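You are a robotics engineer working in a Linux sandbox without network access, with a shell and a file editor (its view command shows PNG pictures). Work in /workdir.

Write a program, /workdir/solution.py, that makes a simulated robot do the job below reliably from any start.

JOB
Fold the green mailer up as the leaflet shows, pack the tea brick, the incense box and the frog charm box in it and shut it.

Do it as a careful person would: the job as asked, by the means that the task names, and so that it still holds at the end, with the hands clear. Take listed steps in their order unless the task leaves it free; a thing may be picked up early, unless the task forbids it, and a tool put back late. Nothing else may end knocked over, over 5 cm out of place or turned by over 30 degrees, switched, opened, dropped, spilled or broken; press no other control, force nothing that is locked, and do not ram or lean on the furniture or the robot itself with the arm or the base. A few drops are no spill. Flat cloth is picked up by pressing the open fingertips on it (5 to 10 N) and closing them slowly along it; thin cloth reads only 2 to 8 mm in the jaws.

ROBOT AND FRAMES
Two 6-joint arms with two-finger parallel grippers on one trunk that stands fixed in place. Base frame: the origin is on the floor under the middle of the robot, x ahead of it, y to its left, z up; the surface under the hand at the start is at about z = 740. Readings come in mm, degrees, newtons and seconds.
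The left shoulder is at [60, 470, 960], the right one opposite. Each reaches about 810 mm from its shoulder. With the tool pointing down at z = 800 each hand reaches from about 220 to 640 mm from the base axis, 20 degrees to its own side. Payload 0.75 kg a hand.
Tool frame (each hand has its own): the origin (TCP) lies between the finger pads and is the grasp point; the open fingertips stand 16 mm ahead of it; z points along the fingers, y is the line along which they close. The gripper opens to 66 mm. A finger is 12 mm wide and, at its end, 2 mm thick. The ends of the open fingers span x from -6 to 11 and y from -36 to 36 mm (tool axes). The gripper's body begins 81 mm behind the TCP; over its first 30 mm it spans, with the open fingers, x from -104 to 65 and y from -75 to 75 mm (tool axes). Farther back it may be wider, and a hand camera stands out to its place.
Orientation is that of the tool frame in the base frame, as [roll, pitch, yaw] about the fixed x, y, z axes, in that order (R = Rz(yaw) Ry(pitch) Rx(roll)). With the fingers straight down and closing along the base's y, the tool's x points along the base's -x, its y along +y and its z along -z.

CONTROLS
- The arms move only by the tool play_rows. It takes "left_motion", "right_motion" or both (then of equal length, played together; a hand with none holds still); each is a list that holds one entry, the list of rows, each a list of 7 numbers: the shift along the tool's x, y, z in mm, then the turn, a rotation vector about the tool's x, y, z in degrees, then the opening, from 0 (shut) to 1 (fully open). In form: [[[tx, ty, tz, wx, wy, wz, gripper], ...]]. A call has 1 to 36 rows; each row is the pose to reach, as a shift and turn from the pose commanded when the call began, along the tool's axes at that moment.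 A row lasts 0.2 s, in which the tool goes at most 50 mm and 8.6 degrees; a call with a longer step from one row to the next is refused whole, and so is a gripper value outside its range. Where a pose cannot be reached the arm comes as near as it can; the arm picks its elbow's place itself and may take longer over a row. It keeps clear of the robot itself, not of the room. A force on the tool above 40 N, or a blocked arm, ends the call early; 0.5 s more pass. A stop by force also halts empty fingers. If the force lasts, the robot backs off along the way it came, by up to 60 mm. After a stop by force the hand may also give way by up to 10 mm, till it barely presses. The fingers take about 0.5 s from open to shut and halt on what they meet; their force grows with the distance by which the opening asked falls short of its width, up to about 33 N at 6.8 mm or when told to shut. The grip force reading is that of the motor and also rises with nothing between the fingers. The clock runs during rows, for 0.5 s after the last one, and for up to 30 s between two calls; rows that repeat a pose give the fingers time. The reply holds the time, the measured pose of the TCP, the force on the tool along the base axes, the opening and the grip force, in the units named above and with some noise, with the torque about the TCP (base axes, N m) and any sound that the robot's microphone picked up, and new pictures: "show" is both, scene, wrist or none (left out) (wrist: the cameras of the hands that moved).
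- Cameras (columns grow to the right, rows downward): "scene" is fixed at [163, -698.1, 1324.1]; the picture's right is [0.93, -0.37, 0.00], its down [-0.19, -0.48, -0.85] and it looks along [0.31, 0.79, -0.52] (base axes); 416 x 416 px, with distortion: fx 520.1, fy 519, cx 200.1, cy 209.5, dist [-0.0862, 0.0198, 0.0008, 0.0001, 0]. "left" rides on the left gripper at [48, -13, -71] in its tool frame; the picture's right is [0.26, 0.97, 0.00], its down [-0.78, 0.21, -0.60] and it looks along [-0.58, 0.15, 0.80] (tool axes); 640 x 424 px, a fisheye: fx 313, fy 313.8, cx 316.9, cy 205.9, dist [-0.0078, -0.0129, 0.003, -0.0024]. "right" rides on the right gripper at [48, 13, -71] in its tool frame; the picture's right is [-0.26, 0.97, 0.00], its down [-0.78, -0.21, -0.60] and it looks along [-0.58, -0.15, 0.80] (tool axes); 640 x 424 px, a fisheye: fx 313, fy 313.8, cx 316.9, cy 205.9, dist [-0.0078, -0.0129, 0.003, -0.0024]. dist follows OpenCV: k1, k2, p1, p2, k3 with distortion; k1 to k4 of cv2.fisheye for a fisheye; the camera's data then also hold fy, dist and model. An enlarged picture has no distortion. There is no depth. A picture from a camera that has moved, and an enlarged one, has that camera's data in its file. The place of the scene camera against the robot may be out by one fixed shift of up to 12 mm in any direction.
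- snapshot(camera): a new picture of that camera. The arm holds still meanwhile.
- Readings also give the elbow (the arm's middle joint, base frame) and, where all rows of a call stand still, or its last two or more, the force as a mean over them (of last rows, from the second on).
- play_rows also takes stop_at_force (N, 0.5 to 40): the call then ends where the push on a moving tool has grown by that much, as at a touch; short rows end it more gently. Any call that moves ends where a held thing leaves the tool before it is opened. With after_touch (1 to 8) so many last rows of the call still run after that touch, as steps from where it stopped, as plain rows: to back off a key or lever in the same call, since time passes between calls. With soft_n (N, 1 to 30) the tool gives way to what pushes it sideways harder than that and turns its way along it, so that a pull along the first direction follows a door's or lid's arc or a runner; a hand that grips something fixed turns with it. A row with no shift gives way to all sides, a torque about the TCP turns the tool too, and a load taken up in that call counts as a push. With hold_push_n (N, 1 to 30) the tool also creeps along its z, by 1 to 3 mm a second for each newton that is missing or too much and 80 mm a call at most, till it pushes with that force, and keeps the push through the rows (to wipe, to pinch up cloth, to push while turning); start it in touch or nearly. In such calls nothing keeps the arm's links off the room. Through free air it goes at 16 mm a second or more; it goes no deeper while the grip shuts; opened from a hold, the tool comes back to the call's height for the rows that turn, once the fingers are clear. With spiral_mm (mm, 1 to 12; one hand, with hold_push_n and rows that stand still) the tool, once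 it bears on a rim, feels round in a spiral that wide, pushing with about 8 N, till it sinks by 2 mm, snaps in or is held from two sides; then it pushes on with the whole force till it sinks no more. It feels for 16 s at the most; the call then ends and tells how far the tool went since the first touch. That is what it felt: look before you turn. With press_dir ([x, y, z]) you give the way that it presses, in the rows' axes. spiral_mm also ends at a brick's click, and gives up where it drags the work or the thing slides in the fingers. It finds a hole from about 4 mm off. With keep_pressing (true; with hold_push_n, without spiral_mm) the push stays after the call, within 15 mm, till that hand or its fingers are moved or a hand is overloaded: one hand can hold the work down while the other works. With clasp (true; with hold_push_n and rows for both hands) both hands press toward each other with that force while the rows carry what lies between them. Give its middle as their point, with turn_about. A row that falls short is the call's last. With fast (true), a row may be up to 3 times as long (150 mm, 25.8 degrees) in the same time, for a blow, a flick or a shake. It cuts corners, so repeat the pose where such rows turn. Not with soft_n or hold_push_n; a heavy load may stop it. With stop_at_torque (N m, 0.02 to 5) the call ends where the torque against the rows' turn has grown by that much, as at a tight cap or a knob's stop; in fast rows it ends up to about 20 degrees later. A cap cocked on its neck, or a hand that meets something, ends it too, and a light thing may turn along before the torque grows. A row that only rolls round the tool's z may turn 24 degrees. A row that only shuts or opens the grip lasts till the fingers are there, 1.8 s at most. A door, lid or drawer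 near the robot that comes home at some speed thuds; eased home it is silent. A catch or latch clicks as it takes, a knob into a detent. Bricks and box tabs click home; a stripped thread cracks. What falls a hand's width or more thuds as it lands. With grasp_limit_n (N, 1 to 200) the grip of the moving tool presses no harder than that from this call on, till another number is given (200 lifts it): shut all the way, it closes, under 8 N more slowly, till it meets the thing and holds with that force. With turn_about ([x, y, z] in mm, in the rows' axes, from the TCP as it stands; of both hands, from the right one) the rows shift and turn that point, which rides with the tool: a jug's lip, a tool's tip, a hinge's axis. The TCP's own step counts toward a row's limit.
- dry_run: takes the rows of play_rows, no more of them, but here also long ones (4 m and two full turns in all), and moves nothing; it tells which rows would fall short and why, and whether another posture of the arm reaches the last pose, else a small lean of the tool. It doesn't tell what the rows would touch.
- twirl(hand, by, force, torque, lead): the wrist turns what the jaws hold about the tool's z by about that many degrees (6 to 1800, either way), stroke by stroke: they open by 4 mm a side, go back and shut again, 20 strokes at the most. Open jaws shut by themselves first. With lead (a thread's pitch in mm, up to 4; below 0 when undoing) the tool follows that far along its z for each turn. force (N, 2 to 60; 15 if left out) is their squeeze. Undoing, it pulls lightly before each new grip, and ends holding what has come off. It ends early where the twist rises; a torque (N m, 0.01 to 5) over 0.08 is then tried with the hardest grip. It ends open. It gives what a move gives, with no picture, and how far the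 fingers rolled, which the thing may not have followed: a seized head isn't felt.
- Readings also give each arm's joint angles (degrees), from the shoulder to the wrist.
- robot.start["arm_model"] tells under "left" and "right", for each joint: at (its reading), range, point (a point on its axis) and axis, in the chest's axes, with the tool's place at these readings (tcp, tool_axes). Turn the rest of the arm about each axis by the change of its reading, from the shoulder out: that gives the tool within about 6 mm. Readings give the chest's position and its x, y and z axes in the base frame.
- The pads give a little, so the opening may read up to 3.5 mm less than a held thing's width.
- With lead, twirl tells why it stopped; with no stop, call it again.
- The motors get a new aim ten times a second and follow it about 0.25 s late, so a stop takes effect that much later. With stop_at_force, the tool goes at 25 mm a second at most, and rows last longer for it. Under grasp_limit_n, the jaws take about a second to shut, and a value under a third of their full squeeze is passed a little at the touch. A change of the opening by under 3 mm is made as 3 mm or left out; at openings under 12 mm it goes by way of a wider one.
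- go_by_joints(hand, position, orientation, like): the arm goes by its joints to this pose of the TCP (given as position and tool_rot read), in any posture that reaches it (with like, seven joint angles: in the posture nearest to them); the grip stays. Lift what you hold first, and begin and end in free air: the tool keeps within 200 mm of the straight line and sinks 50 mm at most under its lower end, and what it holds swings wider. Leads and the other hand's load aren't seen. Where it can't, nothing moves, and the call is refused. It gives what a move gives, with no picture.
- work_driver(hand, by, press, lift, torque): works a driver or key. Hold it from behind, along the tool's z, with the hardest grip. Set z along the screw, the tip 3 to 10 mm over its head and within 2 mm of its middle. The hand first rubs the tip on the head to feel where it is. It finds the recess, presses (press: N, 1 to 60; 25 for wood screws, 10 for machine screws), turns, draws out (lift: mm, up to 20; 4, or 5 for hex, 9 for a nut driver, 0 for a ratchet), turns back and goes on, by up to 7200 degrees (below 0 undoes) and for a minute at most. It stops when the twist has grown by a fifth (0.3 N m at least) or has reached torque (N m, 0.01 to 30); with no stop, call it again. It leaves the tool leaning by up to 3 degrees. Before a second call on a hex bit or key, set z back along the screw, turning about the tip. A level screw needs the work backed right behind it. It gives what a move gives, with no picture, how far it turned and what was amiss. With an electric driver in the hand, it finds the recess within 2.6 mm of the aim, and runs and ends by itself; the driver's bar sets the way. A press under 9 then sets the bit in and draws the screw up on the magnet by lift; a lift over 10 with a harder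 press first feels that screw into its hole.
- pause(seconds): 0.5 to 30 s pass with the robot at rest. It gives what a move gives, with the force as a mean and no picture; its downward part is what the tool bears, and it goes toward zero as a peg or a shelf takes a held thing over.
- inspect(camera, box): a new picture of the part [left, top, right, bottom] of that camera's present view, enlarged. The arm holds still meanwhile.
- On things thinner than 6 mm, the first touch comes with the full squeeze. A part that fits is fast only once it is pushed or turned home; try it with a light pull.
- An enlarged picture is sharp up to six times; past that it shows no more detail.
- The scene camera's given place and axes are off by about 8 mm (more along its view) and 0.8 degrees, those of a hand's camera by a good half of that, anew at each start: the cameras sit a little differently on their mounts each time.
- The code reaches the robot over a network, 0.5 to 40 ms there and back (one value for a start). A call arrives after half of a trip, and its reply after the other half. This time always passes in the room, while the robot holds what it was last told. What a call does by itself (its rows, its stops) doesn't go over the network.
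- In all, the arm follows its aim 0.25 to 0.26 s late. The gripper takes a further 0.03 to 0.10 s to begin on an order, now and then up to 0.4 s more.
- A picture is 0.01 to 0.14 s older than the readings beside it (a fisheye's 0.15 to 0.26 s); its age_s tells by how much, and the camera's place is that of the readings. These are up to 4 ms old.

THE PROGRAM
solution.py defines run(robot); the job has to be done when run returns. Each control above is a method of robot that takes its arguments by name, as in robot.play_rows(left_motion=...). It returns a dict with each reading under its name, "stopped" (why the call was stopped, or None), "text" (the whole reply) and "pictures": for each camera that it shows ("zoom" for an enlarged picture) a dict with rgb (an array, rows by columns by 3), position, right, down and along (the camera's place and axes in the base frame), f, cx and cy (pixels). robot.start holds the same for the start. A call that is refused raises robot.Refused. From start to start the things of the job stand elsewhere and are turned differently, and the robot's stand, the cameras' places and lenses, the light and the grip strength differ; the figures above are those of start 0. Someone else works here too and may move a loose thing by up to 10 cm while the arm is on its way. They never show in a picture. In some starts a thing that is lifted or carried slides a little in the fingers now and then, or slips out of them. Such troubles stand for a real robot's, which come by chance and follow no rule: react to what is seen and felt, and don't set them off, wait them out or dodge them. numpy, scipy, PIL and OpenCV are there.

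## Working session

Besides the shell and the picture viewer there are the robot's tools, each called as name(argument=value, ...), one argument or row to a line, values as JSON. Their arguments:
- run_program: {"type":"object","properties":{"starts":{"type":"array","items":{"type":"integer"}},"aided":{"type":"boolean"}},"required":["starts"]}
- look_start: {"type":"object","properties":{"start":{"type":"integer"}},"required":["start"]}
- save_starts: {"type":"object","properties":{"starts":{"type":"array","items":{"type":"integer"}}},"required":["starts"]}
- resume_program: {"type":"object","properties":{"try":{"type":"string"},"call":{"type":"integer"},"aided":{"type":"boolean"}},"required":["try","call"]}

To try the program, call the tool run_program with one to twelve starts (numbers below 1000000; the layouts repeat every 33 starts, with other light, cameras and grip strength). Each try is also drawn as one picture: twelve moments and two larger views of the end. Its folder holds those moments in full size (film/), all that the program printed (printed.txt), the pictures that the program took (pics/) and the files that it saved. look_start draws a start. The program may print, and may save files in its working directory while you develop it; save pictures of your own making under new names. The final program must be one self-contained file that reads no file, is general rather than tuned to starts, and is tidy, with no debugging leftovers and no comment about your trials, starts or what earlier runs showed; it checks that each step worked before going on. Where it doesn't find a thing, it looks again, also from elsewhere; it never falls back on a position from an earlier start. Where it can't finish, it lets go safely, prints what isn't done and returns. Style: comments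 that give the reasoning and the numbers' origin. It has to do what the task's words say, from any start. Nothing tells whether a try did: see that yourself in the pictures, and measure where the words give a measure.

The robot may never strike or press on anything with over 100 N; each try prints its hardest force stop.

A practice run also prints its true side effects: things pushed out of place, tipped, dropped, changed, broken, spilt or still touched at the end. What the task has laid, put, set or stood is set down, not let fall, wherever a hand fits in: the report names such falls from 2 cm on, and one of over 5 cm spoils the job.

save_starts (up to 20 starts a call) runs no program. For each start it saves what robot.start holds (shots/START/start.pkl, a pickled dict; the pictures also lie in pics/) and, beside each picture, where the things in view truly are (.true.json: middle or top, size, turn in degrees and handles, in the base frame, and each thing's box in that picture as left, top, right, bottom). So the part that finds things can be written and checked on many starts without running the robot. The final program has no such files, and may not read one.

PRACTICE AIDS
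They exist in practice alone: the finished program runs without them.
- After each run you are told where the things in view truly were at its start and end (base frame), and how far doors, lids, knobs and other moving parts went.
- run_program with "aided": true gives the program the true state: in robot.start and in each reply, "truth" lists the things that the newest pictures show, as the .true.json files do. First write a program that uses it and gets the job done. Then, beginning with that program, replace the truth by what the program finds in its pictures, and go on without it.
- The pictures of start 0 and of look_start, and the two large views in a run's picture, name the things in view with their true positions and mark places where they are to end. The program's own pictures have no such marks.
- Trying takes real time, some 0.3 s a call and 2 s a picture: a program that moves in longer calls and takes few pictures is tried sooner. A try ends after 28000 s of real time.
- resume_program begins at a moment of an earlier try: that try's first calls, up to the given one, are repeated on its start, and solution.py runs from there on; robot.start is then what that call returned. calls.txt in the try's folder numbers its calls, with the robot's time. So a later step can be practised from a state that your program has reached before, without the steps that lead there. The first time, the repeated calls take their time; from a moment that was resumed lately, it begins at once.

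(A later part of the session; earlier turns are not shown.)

```bash
cd /workdir; sed -n '1,/def roll_side/p' src/g_fold.py
```

```text
    # -- Helpers for all steps. Panels are named as for the left side: 1 is the own side, -1 the other.

    def key(self, name):
        return name if isinstance(name, str) else (name[0], name[1] * self.side)

    def fold(self, *names):
        return sum(self.mailer.folds[self.key(name)] for name in names)

    def shaped(self, shape):
        return self.mailer.changed({self.key(name): fold for name, fold in shape.items()})

    def expect(self, shape):
        self.mailer, self.earlier = self.shaped(shape), [self.mailer, *self.earlier]

    def placed(self, name, changes=()):
        return folded({**{panel: self.fold(panel) for panel in PANELS}, **dict(changes)})[name]

    def spot(self, name, point, changes=()):
        """Where a point of the flat blank's panel is, with the given creases changed."""
        axes, shift = self.placed(name, changes)
        return axes @ point + shift

    def riding(self, name, pose, changes=()):
        """A pose given against the flat blank's panel, carried along with it."""
        axes, shift = self.placed(name, changes)
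        return Pose(axes @ pose.at + shift, axes @ pose.axes, pose.grip, axes @ pose.push)

    def standing(self, without=()):
        """Points on whatever stands up from the table, save the named panels and items."""
        cloud = np.vstack([self.mailer.cloud([self.key(name) for name in without]),
                           *(points for name, points in self.things.items() if name not in without)])
        return cloud[cloud[:, 2] > TABLE + 8]

    def is_free(self, arm, stroke, need=6):
        """Whether the arm can make the stroke at ease, and without touching anything that stands."""
        ease, rows = self.rehearse(arm, stroke)
        cloud = self.obstacles(arm)
        cloud = cloud[cloud[:, 2] > TABLE + 8]
        return ease > 15 and all(hand_distance(*arm.pose(q), grip, cloud) > need for q, grip, _ in rows)

    def clearance(self, arm, stroke, cloud, avoid=np.zeros((0, 3))):
        """The least room in a stroke: at the joints, from deck, leaflet and table, from the cloud, and from the
        space that the other hand needs. Each is counted so that 15 is just enough."""
        room, rows = self.rehearse(arm, stroke)
        if room < 16:
            return room - 100
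        for q, grip, _ in rows[::2]:
            at = arm.pose(q)
            points = hand_points(*at, grip)
            room = min(room, deck_distance(points) + 5, leaflet_distance(points) + 30,
                       points[-len(BODY_POINTS):, 2].min() - TABLE + 10,
                       hand_distance(*at, grip, cloud) + 12, hand_distance(*at, grip, avoid) - 8)
        return room

    def ranked(self, arm, strokes, without=PANELS, avoid=np.zeros((0, 3))):
        """The strokes {(look, lean aside, ...): parts}, those first that leave the arm most room. They may touch the
        panels in `without`."""
        cloud = self.standing(without)
        scores = {stance: min(self.clearance(arm, sum(parts, []), cloud, avoid), 32) - abs(stance[1]) / 5
                  for stance, parts in strokes.items()}
        order = sorted(scores, key=scores.get, reverse=True)
        self.report('choose', order[0], scores[order[0]])
        return [strokes[stance] for stance in order if stance == order[0] or scores[stance] > 8]

    def lift_off(self, arm, step=None):
        """Takes the force off, then the hand away: back along its fingers, unless told otherwise."""
        pose = self.aim(arm).moved(push=NONE)
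        step = -50 * pose.axes[:, 2] if step is None else step
        self.go(arm, pose)
        self.go(arm, pose.moved(step / 5), pose.moved(step), speed=10)

    def let_go(self, arm):
        held = self.aim(arm).moved(push=NONE)
        if arm.gap > 1:
            self.go(arm, held, held, *[held.moved(grip=max(arm.grip, .45))] * 3, grasp_limit_n=200)
        self.lift_off(arm)

    def stand_back(self, arm):
        self.swing(arm, vec(*self.WATCH), 1)

    def hands_off(self):
        for arm in self.arms.values():
            if arm.push.any():
                self.let_go(arm)
        for arm in self.arms.values():
            self.stand_back(arm)

    def press(self, arm, force):
        """Leans on what lies under the hand."""
        arm.goal = arm.q.copy()
        self.play({arm: [(arm.goal, arm.grip, -k * force * UP) for k in (.5, 1)]})
        if abs(arm.force[2] - force) > 4:
            self.play({arm: [(arm.goal, arm.grip, arm.push + np.clip(arm.force[2] - force, -8, 8) * UP)]})
        self.report('press', (self.frame.T @ arm.force).round())

    def bear_down(self, arm, down, force):
        """Comes down through three poses, the last part slowly, and presses."""
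        self.approach(arm, down)
        self.go(arm, down[1], speed=10)
        self.go(arm, down[2], speed=2)
        self.press(arm, force)

    @staticmethod
    def on_rim(side):
        """The half open hand laid across a rolled side wall, its tips 4 mm short of the lid. The fingers bear on the
        rim with their edges, since a slanting tip can sink into that narrow strip and stick."""
        return Pose((-8, 83 * side, 75), upright(-90 * side, 0, 78 * side), .5)

    def check_hold(self, *pictures):
        """A hand that takes hold drags the mailer a little; more than that means that it has missed."""
        was = self.mailer
        self.locate(*pictures)
        if not self.other.push.any() or norm(self.mailer.origin - was.origin) > 15 or abs(wrap(self.mailer.yaw - was.yaw)) > 8:
            raise Trouble('the mailer is not where it was')

    def pin(self, points, stroke, shapes=(), force=24, stay=False):
        """The other hand pins the mailer to the table, at one of the points where it is clear of the own hand's
        stroke and of the shapes that the card will take. Returns whether there was such a place."""
        card = np.vstack([self.standing(), *(self.shaped(shape).cloud() for shape in shapes)])
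        spot = self.mailer.origin + self.frame @ vec(*points[0], CARD)
        card = card[(card[:, 2] > TABLE + 8) & (np.linalg.norm(card - spot, axis=1) > 14)]
        hand, held = self.sweep(self.own, stroke), self.aim(self.other)
        if held.push.any() and any(norm(held.at - (*point, CARD)) < 12 for point in points):
            if hand_distance(*self.to_base(held), 0, card) > 6 and hand_distance(*self.to_base(held), 0, hand) > 22:
                return True
        for pose in self.free_poses(self.other, points, hand, card)[:40]:
            for arm in self.arms.values():
                if arm.push.any():
                    self.let_go(arm)
            if not stay:
                self.stand_back(self.own)
            down = [pose.moved(-height * pose.axes[:, 2]) for height in (50, 12, 0)]
            if self.is_free(self.other, down[:2], 1):
                self.report('pin', pose.at, pose.axes[:, 2], hand_distance(*self.to_base(pose), 0, card))
                self.bear_down(self.other, down, force)
                if not stay:
                    self.check_hold()
                return True
        return False

    def prepare(self, strokes, points, shapes=(), without=PANELS, force=24, pinned=None):
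        """Takes the best of the own hand's strokes for which the other can pin the mailer (during its first `pinned`
        parts, or all), and goes to its start. Returns its parts."""
        for parts in self.ranked(self.own, strokes, without)[:5]:
            if self.pin(points, sum(parts[:pinned], []), shapes, force):
                self.approach(self.own, sum(parts, []))
                return parts
        raise Trouble('no place to hold the mailer')

    def sliding_poses(self, side):
        """Poses in which a hand can press on its side of the mailer, each with its merit."""
        if side in self.locked:
            return [(0, self.on_rim(side))]
        if self.fold('back') < 5:
            places, heading, per_lean = [(along, 115) for along in (0, 40, 85, 170)], -self.mailer.yaw, .1
        else:
            rise = np.cumsum([0] + [self.fold((name, side)) for name, _ in SIDE_CREASES])
            places = [(0, out) for out, creases in ((175, 3), (148, 1), (125, 1), (50, 0), (10, 0)) if rise[creases] < 5]
            heading, per_lean = 0, 0
        return [((out - along) / 100 + per_lean * lean, Pose((along, out * side, CARD + 1), rz(heading) @ upright(look, ahead, lean * side)))
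                for (along, out), look, lean, ahead in itertools.product(places, range(0, 360, 30), (0, 12, 24), (0, -12))]

    def slide(self, x, y, yaw):
        """Both hands press on the mailer and slide it to a new place. They turn with it unless it is flat."""
        self.hands_off()
        self.face(1)
        step, spin = self.frame.T @ (vec(x, y, TABLE) - self.mailer.origin), wrap(yaw - self.mailer.yaw)
        shares = np.r_[0, steps(0, 1, 1 / max(norm(step) / 8, abs(spin) / 2.5, 1))]
        twist, strokes = spin * (self.fold('back') >= 5), []
        for arm in (self.own, self.other):
            options, cloud = [], self.obstacles(arm)
            for merit, pose in self.sliding_poses(arm.sign):
                stroke = [pose.moved(at=rz(spin * k) @ pose.at + step * k, axes=rz(twist * k) @ pose.axes) for k in shares]
                moments = [self.to_base(stroke[k]) for k in (0, len(stroke) // 2, -1)]
                room = min(28, *(max(map(arm.ease, arm.postures(*at)), default=0) for at in moments))
                if room > 15:
                    # The blank may overhang the table's near edge, so it is pressed only where it is sure to lie.
                    room = min(room, hand_distance(*moments[0], pose.grip, cloud[cloud[:, 2] > TABLE + pose.at[2] + 4]) + 12,
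                               *(min(deck_distance(hand_points(*at, 0)), at[0][0] - TABLE_EDGE + 5) for at in moments))
                if room > 15:
                    options.append((room + merit, stroke))
            for _, stroke in sorted(options, key=lambda option: -option[0]):
                path = [stroke[0].moved(10 * UP - 50 * stroke[0].axes[:, 2]), *stroke]
                if self.rehearse(arm, path)[0] > 15 and self.is_free(arm, [path[0], path[1].moved(8 * UP)], 3):
                    break
            else:
                raise Trouble('the mailer lies out of reach')
            self.report('slide', stroke[0].at, stroke[0].axes[:, 2])
            strokes.append(stroke)
            self.approach(arm, path)
        self.go_both(*([s[0].moved(9 * UP)] for s in strokes), speed=10)
        self.go_both(*([s[0].moved(-2 * UP), s[0].moved(push=-13 * UP)] for s in strokes), speed=2)
        # The table's friction would hold the soft arms back: it is fed forward.
        self.go_both(*([b.moved(push=arm.push + 5 * (b.at - a.at) / max(norm(b.at - a.at), 1)) for a, b in zip(s, s[1:])]
                       for s, arm in zip(strokes, self.arms.values())))
        self.peek('slid')
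        self.go_both(*([s[-1].moved(push=-6 * UP), s[-1], s[-1], s[-1].moved(-60 * s[-1].axes[:, 2])] for s in strokes), speed=8)
        self.expect({'x': x, 'y': y, 'yaw': yaw})

    # -- Raising panels that lie flat

    def rim(self, flap, angle, height=0.):
        """The flap's edge, on its outer face, with the creases bent by `angle` in all."""
        return self.spot(flap.panel, vec(*flap.edge, height), dict.fromkeys(flap.creases, angle / len(flap.creases)))

    def scoop(self, flap, top, hold, preload):
        """Lifts a flap that lies flat. One finger is set on the table beside its cut edge, and the jaws press it
        against that edge with a limited force, so that friction carries the edge up."""
        arm, way, first = self.own, flap.way, max(self.fold(*flap.creases), 0)

        def rise(angle):
            return self.rim(flap, angle, CARD / 2) - self.rim(flap, first, CARD / 2)

        beside = self.rim(flap, first) * (1, 1, 0) + 7 * way
        path = [60 * UP, NONE, rise(top / 2), rise(top), rise(top) + 40 * UP]
        stroke, = self.prepare({stance: [[finger_at(beside + step, flap.tool(stance, 10), -way) for step in path]]
                                for stance in STANCES}, hold)
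        self.go(arm, stroke[1].moved(12 * UP), speed=10)
        self.go(arm, stroke[1].moved(-UP), speed=2)
        self.press(arm, 8)
        # The leaning jaw climbs as it closes, and would slip off the top of the edge: it is kept pressed down.
        holder, start = self.aim(self.other), self.aim(arm).moved(grip=0)
        touch = min(3, .4 * preload)
        self.go(arm, *[start.moved(push=-10 * UP - touch * way * k) for k in (0, 0, 0, .5, 1, 1, 1)], grasp_limit_n=touch)
        if arm.gap < 30:
            raise Trouble('the finger missed the edge')
        start = start.moved(-(66 - arm.gap) / 2 * sin(10) * UP)
        # The table holds the blank with only a quarter of the holder's force, so the holder pushes back.
        self.go(self.other, holder.moved(push=holder.push + .6 * preload * way))
        self.go(arm, *[start.moved(push=-10 * UP - preload * way * k) for k in (.5, .75, 1, 1)], grasp_limit_n=.5 * preload)
        self.peek('loaded')
        lever = norm(rise(first + 60))
        angles = first + np.cumsum(np.minimum(np.arange(60) / 2, 4)) * 57.3 / lever  # a gentle start, then 4 mm a row
        self.go(arm, *(start.moved(rise(a), push=min((a - first) / 4, preload / 5) * flap.along(a + 90) - preload * flap.along(.6 * a))
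                       for a in [*angles[angles < top], top]))
        self.peek('up')
        self.go_both([self.aim(arm).moved(push=NONE, grip=1)] * 3, [holder])
        self.go(arm, stroke[-1], speed=10, grasp_limit_n=200)
        self.expect(dict.fromkeys(flap.creases, set_after(top) / len(flap.creases)))

    def behind(self, flap, look, angle, lean, depth, grip):
        """A finger behind the flap, its tip `depth` past the edge. Till the flap leans away from the finger, its
        edge bears on the finger's face: the pad, or with the jaws shut the flank, which tapers by 25 degrees."""
        face = 90 - lean + (0 if grip else 25)
        tip = self.rim(flap, angle) - depth * flap.along(max(face, angle))
        tip[2] = max(tip[2], 6)
        return finger_at(tip, flap.tool(look, lean), -flap.way, grip)

    def cam(self, flap, stance, angles, leans, depth, grip):
        """Poses that take a raised flap through the angles by its edge. `leans` pairs angles with the hand's lean."""
        poses = [self.behind(flap, stance, a, np.interp(a, *leans), depth, grip) for a in angles]
        start = poses[0].moved(11 * flap.way)
        return [start.moved(50 * UP + 14 * flap.way), start, *poses]

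    def arc(self, flap, stance, keys, grip=0):
        """Poses of a fingertip on a flap's outer face, through keys of distance from the crease, angle and lean."""
        crease = PANELS[flap.creases[0]][2]
        hinge = vec(*flap.edge, CARD / 2) * (1 - np.abs(flap.way)) + crease * flap.way
        keys = np.array(keys, float)
        keys = [keys[0]] + [a + k * (b - a) for a, b in zip(keys, keys[1:]) for k in steps(0, 1, 5 / max(abs(b - a)[1], 5))]
        return [finger_at(hinge + radius * flap.along(angle) + 2.5 * flap.along(angle - 90), flap.tool(stance, lean),
                          -flap.way, grip) for radius, angle, lean in keys]

    def push_over(self, flap, hold, stances, stroke_for, forces=()):
        """Bends a wall over with the stroke, in the stance that suits it best, pressing it down before the way back."""
        there, back = self.prepare({stance: stroke_for(stance) for stance in stances}, hold,
                                   [dict.fromkeys(flap.creases, a) for a in steps(0, 165 if forces else 90, 15)])
        self.go(self.own, *there, speed=12)
        self.peek('there')
        for force in forces:
            self.go(self.own, *[there[-1].moved(push=-k * force * UP) for k in (.8, 1, 1)])
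            self.peek(force)
        self.go(self.own, *back, speed=12)
        self.expect(dict.fromkeys(flap.creases, 85))

    def lift_by(self, flap, crease, give, top, holds, last_lean):
        """Pinches a raised flap and pulls the panels that it hangs on up by it, about `crease`. That gives by some
        degrees already while the flap is stood up."""
        arm, first = self.own, self.fold(*flap.creases) - 10
        shares = np.maximum([self.fold(name) for name in flap.creases], 1)
        angles = [self.fold(crease) + give, *steps(self.fold(crease) + give, top, 5)]
        leans = np.interp(angles, (0, top / 2, top), (10, 5, last_lean))
        shapes = [{crease: a, **dict(zip(flap.creases, (90 - lean - a) * shares / shares.sum()))} for a, lean in zip(angles, leans)]
        grasp = vec(*flap.edge, CARD / 2) - 24 * flap.way

        def strokes(stance):
            grab = self.cam(flap, stance, [first, *steps(first, 80, 4)], [(30, 80), (22, 10)], 24, .7)
            return grab, [Pose(self.spot(flap.panel, grasp, shape), flap.tool(stance, lean)) for shape, lean in zip(shapes, leans)]
        grab, pull = self.prepare({stance: strokes(stance) for stance in STANCES}, holds[0], pinned=1)
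        self.go(arm, *grab[1:], speed=10)
        self.peek('cam')
        self.go(arm, *[finger_at(pull[0].at + 1.5 * flap.way, pull[0].axes, -flap.way, g) for g in (.6, .5, .4, .3, .2, .1, 0, 0)])
        self.expect(shapes[0])
        self.peek('pinched')
        if not .8 < arm.gap < 6:
            raise Trouble('the flap is not in the jaws')
        if not self.pin(holds[1], pull, shapes[::3], stay=True):
            raise Trouble('no place to hold the mailer')
        self.go(arm, *pull, speed=12)
        self.peek('pulled')
        rest = pull[int(len(pull) * .6)]
        self.go(arm, *pull[:int(len(pull) * .6):-1], rest, rest.moved(grip=.8), rest.moved(grip=.8))
        self.go(arm, rest.moved(60 * UP, grip=.8))
        self.expect({**{name: shapes[0][name] / 2 for name in flap.creases}, crease: set_after(top)})

    # -- The front and back walls and their ears

    def raise_back(self):
        flap = Flap(['back'], 'back', (LID, -35))
        over = [(56, min(self.fold('back') - 5, 70), 62), (56, 75, 56), (56, 100, 35), (58, 135, 10), (59, 158, 0)]

        def stroke(stance):
            poses = self.arc(flap, stance, over)
            away = [poses[0].moved(vec(90, 0, 30)), poses[0].moved(vec(40, 0, 0))]
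            return away + poses, poses[::-1] + away[::-1]
        self.push_over(flap, [(0, -145), (0, -152)], itertools.product((0, 45, -45, 90, -90, 112, -112), (0, 12, 24, 34)), stroke, (16, 23, 29))

    def raise_front(self):
        flap = Flap(['front'], 'front', (-117.8, -55))
        first = self.fold('front') - 10

        def stroke(stance):
            leans = [(60, 110, 135, 165), (12, 18, 28, 35)]
            lift = self.cam(flap, stance, [first, *steps(first, first + 12, 2), *steps(first + 12, 100, 4)], leans, 14, 1)
            over = [(54, 104, 18), (57, 135, 28), (58, 158, 35)]
            back = self.arc(flap, stance, over[::-1] + [(54, 70, 18)], .45)
            return lift + self.arc(flap, stance, over, .45), back + [back[-1].moved(60 * UP)]
        self.push_over(flap, [(0, -145), (10, -152)], STANCES, stroke, (16, 23, 29))

    def fold_ear(self, wall, top):
        """Sweeps an ear in with the shut hand, which lies well over to pass under the lid's wing. The push ends low
        on the ear, where it has little leverage to bend the wall back."""
        arm, ear, way = self.own, (wall + ' ear', 1), PANELS[wall][1][0]
        first = min(self.fold(ear) - 25, -35)

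        def stroke(look, leans, headings):
            poses = []
            for angle in [first, *steps(first, top, 6)]:
                shape = {ear: angle, wall: np.interp(angle, (-10, 50, 100, 150), (self.fold(wall), 85, 78, 68))}
                point = vec(way * (WALL + np.interp(angle, (80, 140), (27, 15))), EAR + 33, -2)
                axes = upright(look, 0, np.interp(angle, (60, top), leans))
                poses.append(Pose(self.spot(ear, point, shape), rz(way * np.interp(angle, (0, 70, top), headings)) @ axes))
            leave = poses[:-int((top - 65) / 6):-1]
            return [poses[0].moved(-60 * poses[0].axes[:, 2]), *poses], leave + [leave[-1].moved(vec(0, 40, 40))]
        ends = {'back': [((55, 55), (-25, 5, 30)), ((55, 55), (-15, 10, 35))],
                'front': [((45, 35), (-8, 5, 25)), ((40, 25), (0, 15, 35))]}[wall]
        push, leave = self.prepare({(look, 0, *end): stroke(look, *end) for look in range(0, 360, 30) for end in ends},
                                   BASE_POINTS + [(0, -125)], without=['front', 'back', ear], force=19)
        self.go(arm, *push, speed=10)
        self.peek('in')
        self.go(arm, *leave)
        self.expect({ear: set_after(top), wall: min(self.fold(wall), 70)})

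    def stand_back_wall(self, side):
        """Folding the ears has bent the back wall out again: a push on the lid's wing stands it up."""
        self.face(side)
        first = self.fold('back') - 12

        def stroke(stance):
            axes = rz(-28) @ upright(stance[0], 0, 60 + stance[1] / 2)
            poses = [Pose(self.spot(('wing', 1), vec(WALL + 112, 116, -2), {'back': a}), axes) for a in [first, *steps(first, 96, 4)]]
            return [poses[0].moved(-50 * axes[:, 2]), *poses], [poses[-6], poses[-6].moved(-50 * axes[:, 2])]
        self.push_over(Flap(['back'], 'back', (LID, 0)), BASE_POINTS + [(0, -125)], itertools.product(range(0, 360, 30), ASIDE), stroke)

    # -- The side walls

    def hold_front(self, avoid, depth=17, force=10):
        """The other hand pinches the front wall, stands it upright and bears down on it, which holds the whole box."""
        arm, first = self.other, self.fold('front')

        def stroke(look, aside):
            # As far out as the finger's flank, which widens by 25 degrees, still misses the side wall.
            y = -74 - depth * sin(aside) / cos(aside) + (3 + .47 * depth / cos(aside)) / cos(aside)

            def at(angle, grip=0.):
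                pose = Pose((-117.8 + depth, y, CARD / 2), ry(-90) @ upright(look, 0, aside), grip)
                return self.riding('front', pose, {'front': angle})
            enter = at(first, .45)
            return [enter.moved(-45 * enter.axes[:, 2]), enter, at(first), at(first)], [at(a) for a in [first, *steps(first, 91, 3)]]
        strokes = {(look, 0, aside): stroke(look, aside) for look in (90, -90) for aside in (-25, -33, -40, -46)}
        enter, pull = self.ranked(arm, strokes, ['front'], avoid)[0]
        self.approach(arm, enter + pull)
        self.go(arm, *enter, speed=10)
        self.go(arm, *pull, *[pull[-1].moved(push=-force * UP)] * 2, speed=4)
        self.expect({'front': 91})
        self.peek('front held')
        self.check_hold()

    def over_side(self, y, z, lean, x, clear, force):
        """The inner finger's tip at (y, z), and the outer one at x, `clear` of the upright side wall or as wide as it
        goes."""
        axes = turn(-6 * Y) @ upright(180 + max(lean, 0), 0, lean)  # turned, or the wrist would meet its stop
        across, jaws = vec(0, SIDE + CARD / 2 + clear - y, 68 - z), axes[:, 1] * np.sign(axes[1, 1])
        gap = np.clip(max(across @ jaws, across[1] / jaws[1]), 0, 66)
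        return finger_at(vec(x - gap * jaws[0], y, z), axes, Y, gap / 66, -force * Y)

    def on_top_fold(self, side, top, depth, lean, force, slant):
        """The shut hand's flank, `depth` from the tip, on the fold over the side wall. It pushes down along that
        wall, or by `slant` further inward."""
        fold = self.spot(('top', 1), vec(-18, INNER, 0), zip(SIDE_CREASES, (side, top)))
        tip = fold - depth * vec(0, sin(lean), cos(lean)) + (1.5 + depth / 2) * vec(0, cos(lean), -sin(lean))
        axes = turn(-6 * Y) @ upright(180 + 1.3 * max(lean, 0), 0, lean)  # turned, or the wrist would meet its stop
        return Pose(tip, axes, 0, -force * vec(0, cos(side - slant), sin(side - slant)))

    def crease_stroke(self):
        """Of the two creases over a side wall, the one that gives first takes most of the bend, but the tab goes home
        only if both have been square. So the flank of the hand bears on the very fold between them: across the
        upright wall to crack the first crease, then along the leaning wall to iron it over."""
        side, top, inner = (self.fold(name) for name in SIDE_CREASES)
        iron = [(55, 80, 16, -28, 20, -4), (42, 100, 16, -31, 22, -8), (42, 100, 16, -31, 22, -8), (46, 60, 16, -25, 0, 0)]
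        if top > 30:
            rise, iron = [self.on_top_fold(side - 5, top, 16, -25, 0, 0)], [(side, top, 16, -25, 0, 0), (side, 85, 16, -25, 22, 0), *iron[1:]]
        else:
            rise = through(self.on_top_fold, (side - 5, top, 14, 26, 0, 0), (65, 3, 16, 26, 0, 0), (90, 3, 18, 0, 2, 70))
            iron = [(90, 3, 18, 0, 2, 70), (90, 22, 17, -10, 19, 70), (90, 45, 16, -22, 20, 62), (90, 40, 16, -22, 1, 62),
                    (62, 36, 16, -25, 0, 5), (61, 50, 16, -25, 14, 5), *iron]
        iron = through(self.on_top_fold, *iron)
        return [rise[0].moved(vec(0, 42, 75)), rise[0].moved(42 * Y), *rise], iron + [iron[-1].moved(vec(0, 25, 15)), iron[-1].moved(vec(0, 25, 60))]

    def roll_stroke(self):
        """The open hand sweeps in above the ears till its outer finger has the side wall upright; only then can the inner
        wall pass the ears. The inner finger takes it round, low down, or the tab would jam on the floor."""
        sweep = through(self.over_side, (148, 77, 26, -26, 150, 0), (90, 77, 26, -26, 90, 0), (60, 77, 31, -26, 30, 0),
                        (42, 77, 31, -26, 3, 2), (42, 77, 31, -26, -1.5, 5))
        keys = [(-6, 39, 31, -26, 5), (10, 41, 14, -26, 5), (26, 44, -3, -24, 3), (45, 50, -5, -15, 1), (75, 59, -5, -6, 0),
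                (88, 59, -5, -4, 0)]
        arc = [(81.5 - 2.5 * sin(a) - reach * cos(a), 69 + 2.5 * cos(a) - reach * sin(a), lean, x, -1.5, force)
               for a, reach, lean, x, force in keys]
        return [sweep[0].moved(60 * UP), *sweep], through(self.over_side, *arc)

    def stays_rolled(self):
        """A side wall that has sprung back is seen edge on from the watch posture, so the hand also looks down from
        where it is. What is rolled in cannot be seen, but only that keeps the side wall upright."""
        rolled = dict(zip(SIDE_CREASES, (90, 90, 90)))
        self.expect(dict(zip(SIDE_CREASES, (50, 50, 60))))
        self.expect(rolled)
        self.earlier = self.earlier[:1]
        self.check_hold(self.picture(self.own))
        if self.fold(('side', 1)) > 75:
            self.mailer = self.shaped(rolled)
            return True
        self.locked.discard(self.side)
        return False

    def roll_over(self):
        """Rolls the inner wall over, squeezes it to the side wall and presses both down."""
        arm, (rise, iron), (sweep, arc), holder = self.own, self.crease_stroke(), self.roll_stroke(), self.aim(self.other)
        self.approach(arm, rise + iron + sweep + arc)
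        self.go(arm, *rise, speed=10)
        for part, tag in ((iron, 'ironed'), (sweep, 'stood'), (arc[:9], 'rolled'), (arc[9:], 'over')):
            rows = self.track(arm, part, 15)
            back = [(self.other.goal, 0, self.frame @ holder.push - .75 * push * (1, 1, 0)) for _, _, push in rows]
            self.play({arm: rows, self.other: back})
            self.peek(tag)
        clamp = Pose((-2, 85, 14), turn(-6 * Y) @ upright(180))
        self.go(arm, arc[-1].moved(grip=0), arc[-1].moved(grip=0), clamp, clamp)
        for squeeze, forces in ((10, (10, 18, 24, 24)), (19, (12, 22, 29, 29))):
            if self.side not in self.locked:
                self.go(arm, clamp, clamp, *(clamp.moved(push=-force * UP) for force in forces), grasp_limit_n=squeeze)
                self.peek('down')
                self.go(arm, clamp, clamp)
        self.go(arm, *(clamp.moved(grip=grip) for grip in (.2, .3, .4, .5, .5)), grasp_limit_n=200)
        self.lift_off(arm, 90 * UP)

    def press_home(self):
        """Presses on top of the rolled wall till its tab clicks."""
        arm, top = self.own, Pose((0, 83, 70), turn(-12 * Y) @ upright(180, 0, 8))
        self.approach(arm, [top.moved(40 * UP), top])
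        self.go(arm, top.moved(10 * UP))
        self.go(arm, top, speed=2)
        for force in (12, 21, 27):
            self.go(arm, *[top.moved(push=-force * UP)] * 2)
            self.peek(force)
            if force > 20 and self.side in self.locked:
                break
        self.lift_off(arm)

    def roll_side(self, last_try):
```

```bash
cd /workdir; grep -v 'choose\|press \[' runs/109_start45/trace.txt | sed -n '/mark fold_ears/,$p' | cut -c1-170 | sed -n '/stage 2 .1, 1, 0/,$p' | head -70
```

```text
409 # raising the side walls and rolling them in 1 stage 2 [1, 1, 0] m 406 1 2 lid=1 S+=32 I+=37
415 look 2 0 mis 0 d 0.2 -0.3 0.0
420    front held at -52 216 216 miss -0.4 0.4 1.5 F 0 1 -1 gap 63.8 | oF -1 2 9 | m 399.3 -8.2 -0.1 0.0 front=92 back=85
421 look 1 0 mis 0 d 0.3 -0.4 0.0 front=92
426    ironed at -17 175 107 miss 1.1 0.3 0.9 F 1 -2 -1 gap 0.0 | oF -2 -1 10 | m 399.2 -8.6 -0.1 0.0 BE+=88 S+=42 T+=61 I+=25
428    stood at -9 68 62 miss 2.0 2.5 0.7 F 2 9 -3 gap 64.4 | oF -1 -8 12 | m 400.6 -9.8 -1.0 0.0 FE+=93 BE+=91 S+=90 I+=31
429    rolled at -18 66 45 miss -0.5 -0.4 2.7 F -2 5 0 gap 46.1 | oF -2 -3 13 | m 401.6 -10.4 -1.7 0.0 FE+=91 T+=64 I+=64
430    over at -4 82 12 miss -0.3 -2.6 1.6 F 0 -1 -0 gap 16.2 | oF 0 -2 12 | m 402.2 -10.6 -1.9 0.0 T+=69 I+=107
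432    down at -6 84 7 miss -4.5 -1.0 -7.1 F 2 -6 12 gap 8.7 | oF 1 1 10 | m 401.8 -10.0 -1.2 0.0 FE+=90 BE+=90 I+=111
434    down at -8 85 7 miss -5.8 -0.5 -7.4 F -1 -3 19 gap 8.4 | oF 2 3 8 | m 401.2 -9.4 -0.7 0.0 
442 LOOK 1 1 mis 0 d 0.5 -0.3 -0.2 S+=89 T+=9 I+=95 WRONG T+=70-61
447    12 at 1 83 74 miss 1.2 -0.3 3.6 F 0 -1 10 gap 0.0 | oF 1 1 8 | m 400.9 -9.1 -0.6 0.0 T+=71 I+=105
448    21 at 1 83 73 miss 1.2 -0.3 3.3 F 1 -2 18 gap 0.0 | oF 2 1 8 | m 400.9 -9.1 -0.6 0.0 
449    27 at 2 83 73 miss 1.5 -0.3 3.0 F 2 -3 26 gap 0.0 | oF 1 2 9 | m 400.9 -9.1 -0.6 0.0 
455 LOOK 1 1 mis 0 d 0.3 -0.2 -0.2 S+=90 T+=-6 I+=90 WRONG T+=71-77
455 # raising the side walls and rolling them in 1 stage 2 [1, 1, 1] m 407 -0 0 
455 # sliding the mailer into place 1 stage 0 [0] m 407 -0 0 
461 TROUBLE Trouble('the mailer lies out of reach') ['<lambda>:1939', 'slide:1297']
463 LOOK 2 0 mis 0 d 0.3 -0.4 0.1 WRONG T+=71+19
463 # sliding the mailer into place 1 stage 0 [1] m 407 -0 0 
463 TROUBLE Trouble('the mailer lies out of reach') ['<lambda>:1939', 'slide:1297']
463 # sliding the mailer into place 1 stage 0 [2] m 407 -0 0 
463 TROUBLE Trouble('the mailer lies out of reach') ['<lambda>:1939', 'slide:1297']
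463 # sliding the mailer into place 1 stage 0 [3] m 407 -0 0 
463 TROUBLE Trouble('the mailer lies out of reach') ['<lambda>:1939', 'slide:1297']
463 # sliding the mailer into place 1 stage 0 [4] m 407 -0 0 
463 TROUBLE Trouble('the mailer lies out of reach') ['<lambda>:1939', 'slide:1297']
463 # sliding the mailer into place 1 stage 0 [5] m 407 -0 0 
466    front held at -59 214 216 miss -0.2 -1.6 0.9 F 0 0 -1 gap 66.1 | oF 2 2 8 | m 402.2 -9.9 -1.3 0.0 
467 LOOK 1 0 mis 0 d 0.3 -0.1 0.0 WRONG T+=71+19
472    12 at -1 81 72 miss -0.6 -1.7 2.4 F 2 -3 11 gap 0.0 | oF 1 3 9 | m 402.1 -10.0 -1.2 0.0 S+=51 T+=56 I+=61
473    21 at -0 82 72 miss -0.4 -1.2 2.2 F -0 1 17 gap 0.0 | oF 1 3 9 | m 402.1 -10.0 -1.2 0.0 BE+=88
474    27 at -0 82 72 miss -0.3 -0.8 2.0 F 1 -2 25 gap 0.0 | oF 1 3 9 | m 402.1 -10.0 -1.2 0.0 T+=53 I+=65
480 look 1 1 mis 0 d 0.4 -0.1 -0.2 S+=51 T+=47 I+=50
480 # raising the side walls and rolling them in 1 stage 2 [1, 1, 2] m 408 -1 -0 
480 # sliding the mailer into place 1 stage 0 [0] m 408 -1 -0 
484 TROUBLE Trouble('the mailer lies out of reach') ['<lambda>:1939', 'slide:1297']
486 look 2 0 mis 0 d -0.3 -0.3 -0.2 front=86
486 # sliding the mailer into place 1 stage 0 [1] m 408 -1 -0 front=86
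486 TROUBLE Trouble('the mailer lies out of reach') ['<lambda>:1939', 'slide:1297']
486 # sliding the mailer into place 1 stage 0 [2] m 408 -1 -0 
486 TROUBLE Trouble('the mailer lies out of reach') ['<lambda>:1939', 'slide:1297']
486 # sliding the mailer into place 1 stage 0 [3] m 408 -1 -0 
486 TROUBLE Trouble('the mailer lies out of reach') ['<lambda>:1939', 'slide:1297']
486 # sliding the mailer into place 1 stage 0 [4] m 408 -1 -0 
486 TROUBLE Trouble('the mailer lies out of reach') ['<lambda>:1939', 'slide:1297']
486 # sliding the mailer into place 1 stage 0 [5] m 408 -1 -0 
489    front held at -62 216 215 miss -0.0 -0.1 0.8 F 0 -1 0 gap 66.1 | oF 2 2 11 | m 402.3 -10.7 -2.0 0.0 front=91
490 look 1 0 mis 0 d 0.6 -0.4 -0.1 front=91
494    ironed at -17 173 109 miss 1.4 -2.1 2.4 F 0 -1 -0 gap 0.0 | oF -1 -0 12 | m 401.4 -11.4 -2.3 0.0 S+=42 T+=62 I+=30
496    stood at -11 68 60 miss 0.6 3.0 -1.3 F 2 8 -2 gap 64.1 | oF -4 -9 14 | m 401.6 -11.4 -2.5 0.0 BE+=90 S+=90 T+=58 I+=43
497    rolled at -18 66 45 miss -0.3 -0.8 2.2 F -2 4 -1 gap 47.3 | oF -3 -4 13 | m 403.8 -13.0 -3.8 0.0 T+=64 I+=65
498    over at -4 83 13 miss 0.2 -2.4 2.3 F 2 -2 0 gap 14.5 | oF -2 -5 14 | m 404.6 -13.8 -4.1 0.0 T+=68 I+=109
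500    down at -8 84 4 miss -6.0 -0.6 -10.1 F 2 -5 10 gap 9.0 | oF -1 -1 11 | m 403.6 -12.2 -2.9 0.0 I+=111
502    down at -9 85 4 miss -7.1 -0.1 -10.2 F -2 -2 15 gap 8.7 | oF -0 0 9 | m 403.2 -11.4 -2.7 0.0 
510 look 1 1 mis 0 d 0.2 -0.4 -0.4 S+=89 T+=88 I+=90
515    12 at 1 82 72 miss 0.8 -0.7 2.0 F 1 -0 8 gap 0.0 | oF 1 0 11 | m 403.4 -11.0 -2.2 0.0 S+=52 T+=57 I+=61
516    21 at 1 83 72 miss 0.9 -0.3 1.7 F -0 1 18 gap 0.0 | oF 0 1 11 | m 403.4 -11.0 -2.2 0.0 BE+=89
517    27 at 1 83 71 miss 1.0 -0.1 1.3 F -0 2 23 gap 0.0 | oF -1 0 11 | m 403.4 -11.0 -2.2 0.0 I+=63
523 look 1 1 mis 0 d 0.3 -0.2 -0.5 S+=51 T+=47 I+=60
523 # raising the side walls and rolling them in 1 stage 2 [1, 1, 3] m 410 -2 -2 
523 # sliding the mailer into place 1 stage 0 [0] m 410 -2 -2 
527 TROUBLE Trouble('the mailer lies out of reach') ['<lambda>:1939', 'slide:1297']
529 look 2 0 mis 0 d 0.6 -0.3 -0.2 front=86 T+=52 I+=65
529 # sliding the mailer into place 1 stage 0 [1] m 410 -2 -1 front=86
529      slide [ 0. 10.  4.] [ 0.2  0.  -1. ]
531      slide [   0. -175.    4.] [ 0.2  0.  -1. ]
535    slid at -14 13 5 miss 0.6 1.1 0.7 F 6 -3 14 gap 0.0 | oF 9 -0 12 | m 392.2 -8.4 -1.3 0.0 
541 look 2 0 mis 0 d -0.3 -0.9 -0.4
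541 # sliding the mailer into place 1 stage 1 [2] m 398 0 -1 
```

```bash
cd /workdir; cat > dev/rolls.py <<'E'
import sys,re
for d in sys.argv[1:]:
    st={}; out=None; side=1
    for l in open(d+'/trace.txt'):
        w=l.split()
        if w[1]=='#' and 'rolling' in l: side=int(re.search(r'in (-?1) stage',l)[1])
        if w[1] not in('look','LOOK'):
            for k,v in re.findall(r'(\w+[+-]?)=(-?\d+)',l): st[k]=int(v)
        s='+' if side>0 else '-'; ti=f"{st.get('T'+s)}/{st.get('I'+s)}"
        if w[1]=='ironed':
            if out: print(out)
            out=f"{d[5:]} {w[0]} {s} b{st.get('back')} iron {ti}"
        elif out and w[1] in('rolled','over','down','12','21','27') and 'miss' in l:
            m=l.split('miss')[1].split()
            out+=f" {w[1][:2]} {ti}"+(f" ({float(m[0]):.0f},{float(m[1]):.0f},{float(m[2]):.0f} F{m[6]})" if w[1] in('over','down') else '')
        elif out and 'click' in l: out+=' CLICK'
        if out and 'mark side' in l: print(out); out=None
    if out: print(out)
E
python3 dev/rolls.py runs/104_start* runs/108_start* runs/109_start* | sed 's/_start/_/'| cut -c1-210
```

```text
104_34 389 + b85 iron 53/27 ro 82/44 ov 75/97 (-2,-7,8 F5) CLICK do 83/97 (-3,-4,2 F16) 12 83/97 21 94/85
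104_34 472 - b88 iron 53/26 ro 83/42 ov 75/95 (-0,-6,12 F11) CLICK do 84/97 (-3,-1,-4 F15) 12 84/97 21 95/84
104_36 426 + b83 iron 60/23 ro 89/39 ov 70/107 (2,-3,8 F1) CLICK do 84/96 (1,-2,2 F16) 12 92/88 21 95/85
104_36 517 - b88 iron 56/26 ro 84/42 ov 74/96 (-2,-8,13 F8) CLICK do 82/98 (-3,-5,1 F16) 12 82/98 21 87/92
104_39 424 + b84 iron 46/25 ro 63/62 ov 70/105 (2,-2,7 F1) CLICK do 80/100 (0,-1,-0 F16) 12 80/100 21 88/91
104_39 511 - b88 iron 57/27 ro 83/41 ov 70/109 (1,-4,10 F1) CLICK do 82/98 (-2,-4,1 F17) 12 82/98 21 87/92
104_40 401 + b84 iron 60/26 ro 66/62 ov 70/106 (-0,-4,2 F0) CLICK do 82/98 (-4,-3,-3 F13) 12 88/92 21 92/87
104_40 486 - b88 iron 60/26 ro 82/43 ov 79/89 (-1,-6,9 F9) CLICK do 83/98 (-2,-2,-1 F14) 12 83/95 21 95/84
104_42 382 + b84 iron 55/26 ro 82/43 ov 70/107 (3,-5,11 F1) CLICK do 84/96 (-2,-2,-3 F13) 12 84/96 21 91/88
104_42 472 - b88 iron 55/25 ro 84/42 ov 73/100 (-0,-5,10 F2) CLICK do 83/98 (-2,-3,-3 F13) 12 85/95 21 88/91
104_44 406 + b83 iron 53/27 ro 82/45 ov 70/109 (1,-3,8 F1) CLICK do 82/99 (-1,-2,-3 F13) 12 82/99 21 92/87
104_44 500 - b88 iron 44/11 ro 99/25 ov 74/96 (-0,-6,12 F5) CLICK do 83/96 (-2,-2,-6 F11) 12 83/96 21 94/86
104_46 378 + b85 iron 56/26 ro 66/59 ov 70/105 (-1,-4,4 F-1) CLICK do 81/99 (-2,-3,-1 F16) 12 81/97 21 89/90
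104_46 464 - b88 iron 58/25 ro 84/40 ov 70/108 (2,-4,11 F2) CLICK do 82/98 (-0,-3,-0 F15) 12 82/98 21 88/92
104_48 373 + b84 iron 55/24 ro 67/60 ov 71/104 (-2,-4,4 F-2) do 69/111 (-5,-2,-6 F10) do 69/111 (-6,-1,-6 F19)
104_48 407 + b84 iron 58/31 ro 66/64 ov 75/97 (-3,-6,5 F5) CLICK do 84/97 (-5,-2,-5 F12) 12 86/93 21 92/88
104_48 491 - b88 iron 52/25 ro 83/42 ov 75/95 (-3,-7,9 F8) CLICK do 82/99 (-5,-2,-5 F14) 12 82/99 21 86/94
108_49 386 + b84 iron 56/26 ro 84/43 ov 75/96 (-2,-6,11 F7) CLICK do 84/96 (-3,-3,-4 F13) 12 84/96 21 95/85
108_49 474 - b88 iron 44/23 ro 83/41 ov 75/97 (-3,-7,10 F3) CLICK do 82/97 (-4,-4,-4 F12) 12 82/97 21 84/95
108_55 432 + b84 iron 55/26 ro 64/64 ov 70/106 (2,-3,4 F1) do 70/111 (-3,-2,-4 F12) do 70/111 (-4,-1,-5 F19) 12 70/105 21 70/105 27 70/105 12 53/64 21 53/64 27 53/66
108_55 478 + b84 iron 57/33 ro 69/59 ov 69/109 (2,-1,4 F-1) CLICK do 83/97 (-5,-1,-7 F11) 12 83/97 21 88/91
108_55 565 - b88 iron 57/25 ro 86/42 ov 70/109 (1,-3,8 F2) CLICK do 82/98 (-3,-2,-6 F12) 12 82/98 21 95/84
108_57 374 + b84 iron 62/24 ro 86/42 ov 75/97 (-2,-6,7 F5) CLICK do 84/97 (-4,-3,-3 F13) 12 84/94 21 95/85
108_57 462 - b88 iron 60/26 ro 82/43 ov 79/89 (-2,-8,12 F7) CLICK do 84/96 (-4,-3,-4 F12) 12 84/94 21 89/91
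108_59 406 + b84 iron 55/26 ro 64/62 ov 69/106 (0,-3,4 F-1) do 69/111 (-2,-2,-2 F15) do 69/111 (-2,-1,-2 F23) 12 54/64 21 54/64 27 52/67
108_59 463 + b84 iron 58/32 ro 64/63 ov 69/107 (-1,-2,3 F-1) do 69/111 (-2,-1,-2 F15) do 69/111 (-2,-1,-3 F22) 12 55/63 21 55/64 27 52/67
108_59 518 + b84 iron 60/31 ro 64/63 ov 76/94 (-2,-6,10 F1) CLICK do 86/94 (-2,-2,-4 F14) 12 86/94 21 95/85
108_59 607 - b88 iron 57/26 ro 84/41 ov 80/90 (-3,-8,10 F6) CLICK do 83/97 (-5,-4,-3 F12) 12 86/94 21 87/92
108_61 391 + b83 iron 57/26 ro 65/62 ov 70/106 (0,-3,2 F0) do 70/111 (-3,-3,-3 F13) CLICK do 83/97 (-5,-2,-6 F18) 12 83/97 21 93/86
108_61 488 - b89 iron 56/26 ro 84/43 ov 75/97 (-3,-6,10 F2) CLICK do 83/97 (-7,-2,-9 F10) 12 87/92 21 94/86
108_63 395 + b84 iron 58/26 ro 84/43 ov 73/100 (2,-4,10 F2) CLICK do 84/96 (-1,-2,-4 F12) 12 84/94 21 90/89
108_63 494 - b88 iron 48/25 ro 82/43 ov 72/102 (-0,-5,11 F5) CLICK do 82/98 (-4,-2,-4 F14) 12 82/98 21 95/85
109_33 390 + b84 iron 56/24 ro 85/43 ov 71/104 (1,-4,10 F1) CLICK do 83/97 (-5,-2,-8 F12) 12 88/92 21 95/85
109_33 480 - b88 iron 43/11 ro 99/24 ov 70/107 (1,-4,9 F2) CLICK do 81/100 (-4,-1,-5 F12) 12 81/100 21 91/88
109_35 362 + b84 iron 55/26 ro 83/41 ov 75/95 (-3,-8,10 F6) CLICK do 84/95 (-3,-4,2 F18) 12 84/95 21 89/90
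109_35 447 - b88 iron 57/26 ro 83/42 ov 75/95 (-2,-6,12 F8) CLICK do 86/95 (-2,-3,-3 F13) 12 90/90 21 92/87
109_37 387 + b84 iron 57/24 ro 64/61 ov 68/108 (1,-2,4 F-0) do 68/111 (-5,-0,-7 F12) do 68/111 (-6,0,-7 F19) 12 54/64 21 54/65 27 52/65
109_37 420 + b84 iron 59/31 ro 63/64 ov 71/104 (1,-3,3 F0) do 69/111 (-1,-1,-2 F14) do 69/111 (-1,-1,-2 F18) 12 69/107 21 69/107 27 69/107 12 71/104 21 71/104 27 71/102 12 56/62 21 56/62 27 56/64
109_38 411 + b83 iron 61/27 ro 84/45 ov 75/97 (-1,-6,9 F5) CLICK do 84/97 (-5,-3,-7 F10) 12 84/94 21 95/84
109_38 499 - b88 iron 60/28 ro 79/45 ov 76/94 (-1,-6,11 F5) CLICK do 83/98 (-2,-2,-4 F13) 12 83/96 21 94/86
109_41 418 + b84 iron 53/26 ro 83/44 ov 77/94 (-2,-7,11 F3) CLICK do 84/96 (-2,-4,1 F16) 12 84/96 21 94/86
109_41 503 - b88 iron 57/26 ro 82/42 ov 70/104 (-0,-4,10 F8) CLICK do 83/97 (-1,-3,0 F16) 12 83/97 21 95/85
109_43 385 + b84 iron 44/8 ro 92/32 ov 70/105 (-0,-3,8 F1) CLICK do 81/100 (-4,-2,-7 F10) 12 81/97 21 91/89
109_43 471 - b88 iron 57/26 ro 83/44 ov 71/104 (0,-3,6 F0) CLICK do 82/98 (-4,-0,-6 F12) 12 88/92 21 95/84
109_45 426 + b85 iron 61/25 ro 64/64 ov 69/107 (-0,-3,2 F-0) do 69/111 (-4,-1,-7 F12) do 69/111 (-6,-0,-7 F19) 12 71/105 21 71/105 27 71/105 12 56/61 21 56/61 27 53/65
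109_45 494 + b85 iron 62/30 ro 64/65 ov 68/109 (0,-2,2 F0) do 68/111 (-6,-1,-10 F10) do 68/111 (-7,-0,-10 F15) 12 57/61 21 57/61 27 57/63
109_45 549 + b85 iron 62/30 ro 63/65 ov 69/109 (-1,-0,3 F-0) do 69/111 (-3,-1,-5 F12) do 69/111 (-4,-1,-6 F19) 12 71/104 21 71/104 27 71/104
109_47 377 + b84 iron 58/24 ro 66/62 ov 70/108 (1,-2,4 F-0) do 70/111 (-2,-2,-3 F14) do 70/110 (-3,-1,-3 F19) 12 70/107 21 70/107 27 70/107 12 70/104 21 72/103 27 72/103
109_47 445 + b84 iron 60/30 ro 70/57 ov 70/105 (1,-2,5 F0) CLICK do 85/96 (-1,-2,-2 F15) 12 85/96 21 95/85
109_47 539 - b88 iron 53/28 ro 80/44 ov 74/97 (-2,-7,10 F9) CLICK do 82/97 (-3,-4,0 F15) 12 82/97 21 85/94
```

```bash
cd /workdir; export OMP_NUM_THREADS=1; cat > dev/tru.py <<'E'
# tru.py run_start n0 n1 keys...
exec(open('/workdir/dev/ds.py').read())
for arg in sys.argv[1:]:
    d,n0,n1=arg.split(':'); L=pickle.load(open(f'/workdir/runs/{d}/log.pkl','rb')); print(arg)
    for e in L:
        if int(n0)<=e['n']<=int(n1) and e.get('truth'):
            f={short(TRUE[k]):t['now'] for t in e['truth'] for k in [t['name'].replace('green mailer ','')] if k in TRUE}
            s='+' if e['side']>0 else '-'
            print(' ',e['n'],*[f"{k}={f.get(k,'?')}" for k in ('front','back','lid','FE'+s,'BE'+s,'S'+s,'T'+s,'I'+s,'W'+s)])
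E
python3 dev/tru.py 109_start37:420:445 109_start38:411:418 109_start47:445:452
```

```text
109_start37:420:445
  420 front=91.4 back=84.2 lid=1.0 FE+=89.4 BE+=? S+=43.3 T+=58.6 I+=31.1 W+=0.1
  421 front=91.4 back=84.2 lid=? FE+=89.4 BE+=89.2 S+=69.7 T+=60.1 I+=45.2 W+=0.1
  422 front=91.5 back=84.2 lid=? FE+=91.2 BE+=90.5 S+=90.4 T+=59.0 I+=44.2 W+=0.1
  423 front=91.3 back=84.1 lid=? FE+=93.8 BE+=91.1 S+=90.4 T+=63.4 I+=63.6 W+=0.1
  424 front=91.2 back=84.1 lid=? FE+=90.6 BE+=90.0 S+=89.7 T+=70.6 I+=104.2 W+=0.1
  425 front=91.2 back=84.0 lid=? FE+=89.5 BE+=89.5 S+=90.0 T+=67.9 I+=112.1 W+=0.1
  426 front=91.2 back=84.0 lid=? FE+=89.5 BE+=89.5 S+=90.0 T+=69.0 I+=111.0 W+=0.1
  427 front=91.2 back=84.0 lid=? FE+=89.5 BE+=89.5 S+=90.0 T+=69.0 I+=111.0 W+=0.1
  428 front=91.1 back=84.0 lid=? FE+=89.5 BE+=89.5 S+=90.0 T+=70.0 I+=110.1 W+=0.1
  429 front=91.1 back=84.0 lid=? FE+=89.5 BE+=89.5 S+=90.0 T+=71.0 I+=109.1 W+=0.1
  430 front=91.1 back=84.0 lid=? FE+=89.5 BE+=89.5 S+=89.9 T+=69.6 I+=109.1 W+=0.1
  431 front=91.1 back=84.0 lid=? FE+=89.5 BE+=89.5 S+=89.9 T+=69.6 I+=109.1 W+=0.1
  432 front=91.1 back=? lid=1.0 FE+=89.5 BE+=89.5 S+=89.9 T+=69.6 I+=108.9 W+=0.1
  433 front=91.1 back=? lid=1.0 FE+=89.5 BE+=89.5 S+=89.9 T+=69.6 I+=108.9 W+=0.1
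  434 front=91.1 back=84.0 lid=1.0 FE+=89.5 BE+=? S+=? T+=69.7 I+=108.4 W+=?
  435 front=91.1 back=84.0 lid=1.0 FE+=89.5 BE+=? S+=? T+=69.7 I+=108.3 W+=?
  436 front=91.1 back=84.0 lid=1.0 FE+=89.5 BE+=? S+=? T+=69.7 I+=108.3 W+=?
  437 front=91.1 back=84.0 lid=? FE+=89.5 BE+=89.5 S+=89.8 T+=69.7 I+=107.6 W+=0.1
  438 front=91.1 back=? lid=1.0 FE+=89.5 BE+=89.5 S+=89.8 T+=69.7 I+=107.4 W+=0.1
  439 front=91.1 back=? lid=1.0 FE+=89.5 BE+=89.5 S+=89.8 T+=69.7 I+=107.3 W+=0.1
  440 front=91.0 back=? lid=1.0 FE+=89.5 BE+=89.4 S+=89.7 T+=70.0 I+=107.0 W+=0.1
  441 front=91.0 back=? lid=1.0 FE+=89.5 BE+=89.4 S+=89.8 T+=69.7 I+=107.2 W+=0.1
  442 front=91.0 back=? lid=1.0 FE+=89.5 BE+=89.4 S+=89.7 T+=70.0 I+=106.9 W+=0.1
  443 front=90.9 back=? lid=1.0 FE+=89.5 BE+=89.4 S+=89.8 T+=70.2 I+=106.7 W+=0.1
  444 front=91.0 back=? lid=1.0 FE+=89.5 BE+=89.4 S+=89.8 T+=69.7 I+=107.1 W+=0.1
  445 front=91.1 back=84.0 lid=? FE+=89.5 BE+=89.4 S+=89.7 T+=69.7 I+=107.0 W+=0.1
109_start38:411:418
  411 front=90.6 back=82.7 lid=? FE+=91.7 BE+=89.0 S+=40.5 T+=60.8 I+=26.6 W+=0.0
  412 front=90.6 back=82.7 lid=? FE+=91.7 BE+=89.0 S+=66.3 T+=70.5 I+=36.2 W+=0.0
  413 front=90.7 back=82.7 lid=? FE+=91.7 BE+=90.5 S+=90.4 T+=61.4 I+=32.5 W+=0.0
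  414 front=89.5 back=82.7 lid=? FE+=91.7 BE+=90.8 S+=88.9 T+=84.1 I+=44.7 W+=0.0
  415 front=89.7 back=83.0 lid=? FE+=89.4 BE+=89.3 S+=89.3 T+=74.9 I+=96.9 W+=0.0
  416 front=89.6 back=82.9 lid=? FE+=89.5 BE+=89.5 S+=90.0 T+=70.6 I+=109.5 W+=0.0
  417 front=89.5 back=87.9 lid=? FE+=89.4 BE+=89.4 S+=89.7 T+=84.2 I+=96.2 W+=0.0
  418 front=89.5 back=88.1 lid=? FE+=89.4 BE+=89.4 S+=89.7 T+=84.4 I+=96.0 W+=0.0
109_start47:445:452
  445 front=91.5 back=82.8 lid=? FE+=90.0 BE+=? S+=42.9 T+=59.8 I+=30.0 W+=0.1
  446 front=91.4 back=82.8 lid=? FE+=90.0 BE+=89.7 S+=68.1 T+=63.6 I+=45.1 W+=0.1
  447 front=91.3 back=82.8 lid=? FE+=93.2 BE+=90.9 S+=90.5 T+=60.3 I+=43.4 W+=0.1
  448 front=91.2 back=82.8 lid=? FE+=92.7 BE+=91.4 S+=89.7 T+=70.0 I+=57.1 W+=0.1
  449 front=91.2 back=82.7 lid=? FE+=89.5 BE+=89.4 S+=89.6 T+=70.4 I+=104.8 W+=0.1
  450 front=91.0 back=82.7 lid=? FE+=89.6 BE+=89.6 S+=90.1 T+=67.3 I+=112.7 W+=0.1
  451 front=90.8 back=87.9 lid=? FE+=89.5 BE+=89.4 S+=89.7 T+=84.7 I+=95.7 W+=0.1
  452 front=90.7 back=88.2 lid=? FE+=89.5 BE+=89.4 S+=89.7 T+=85.0 I+=95.4 W+=0.1
```

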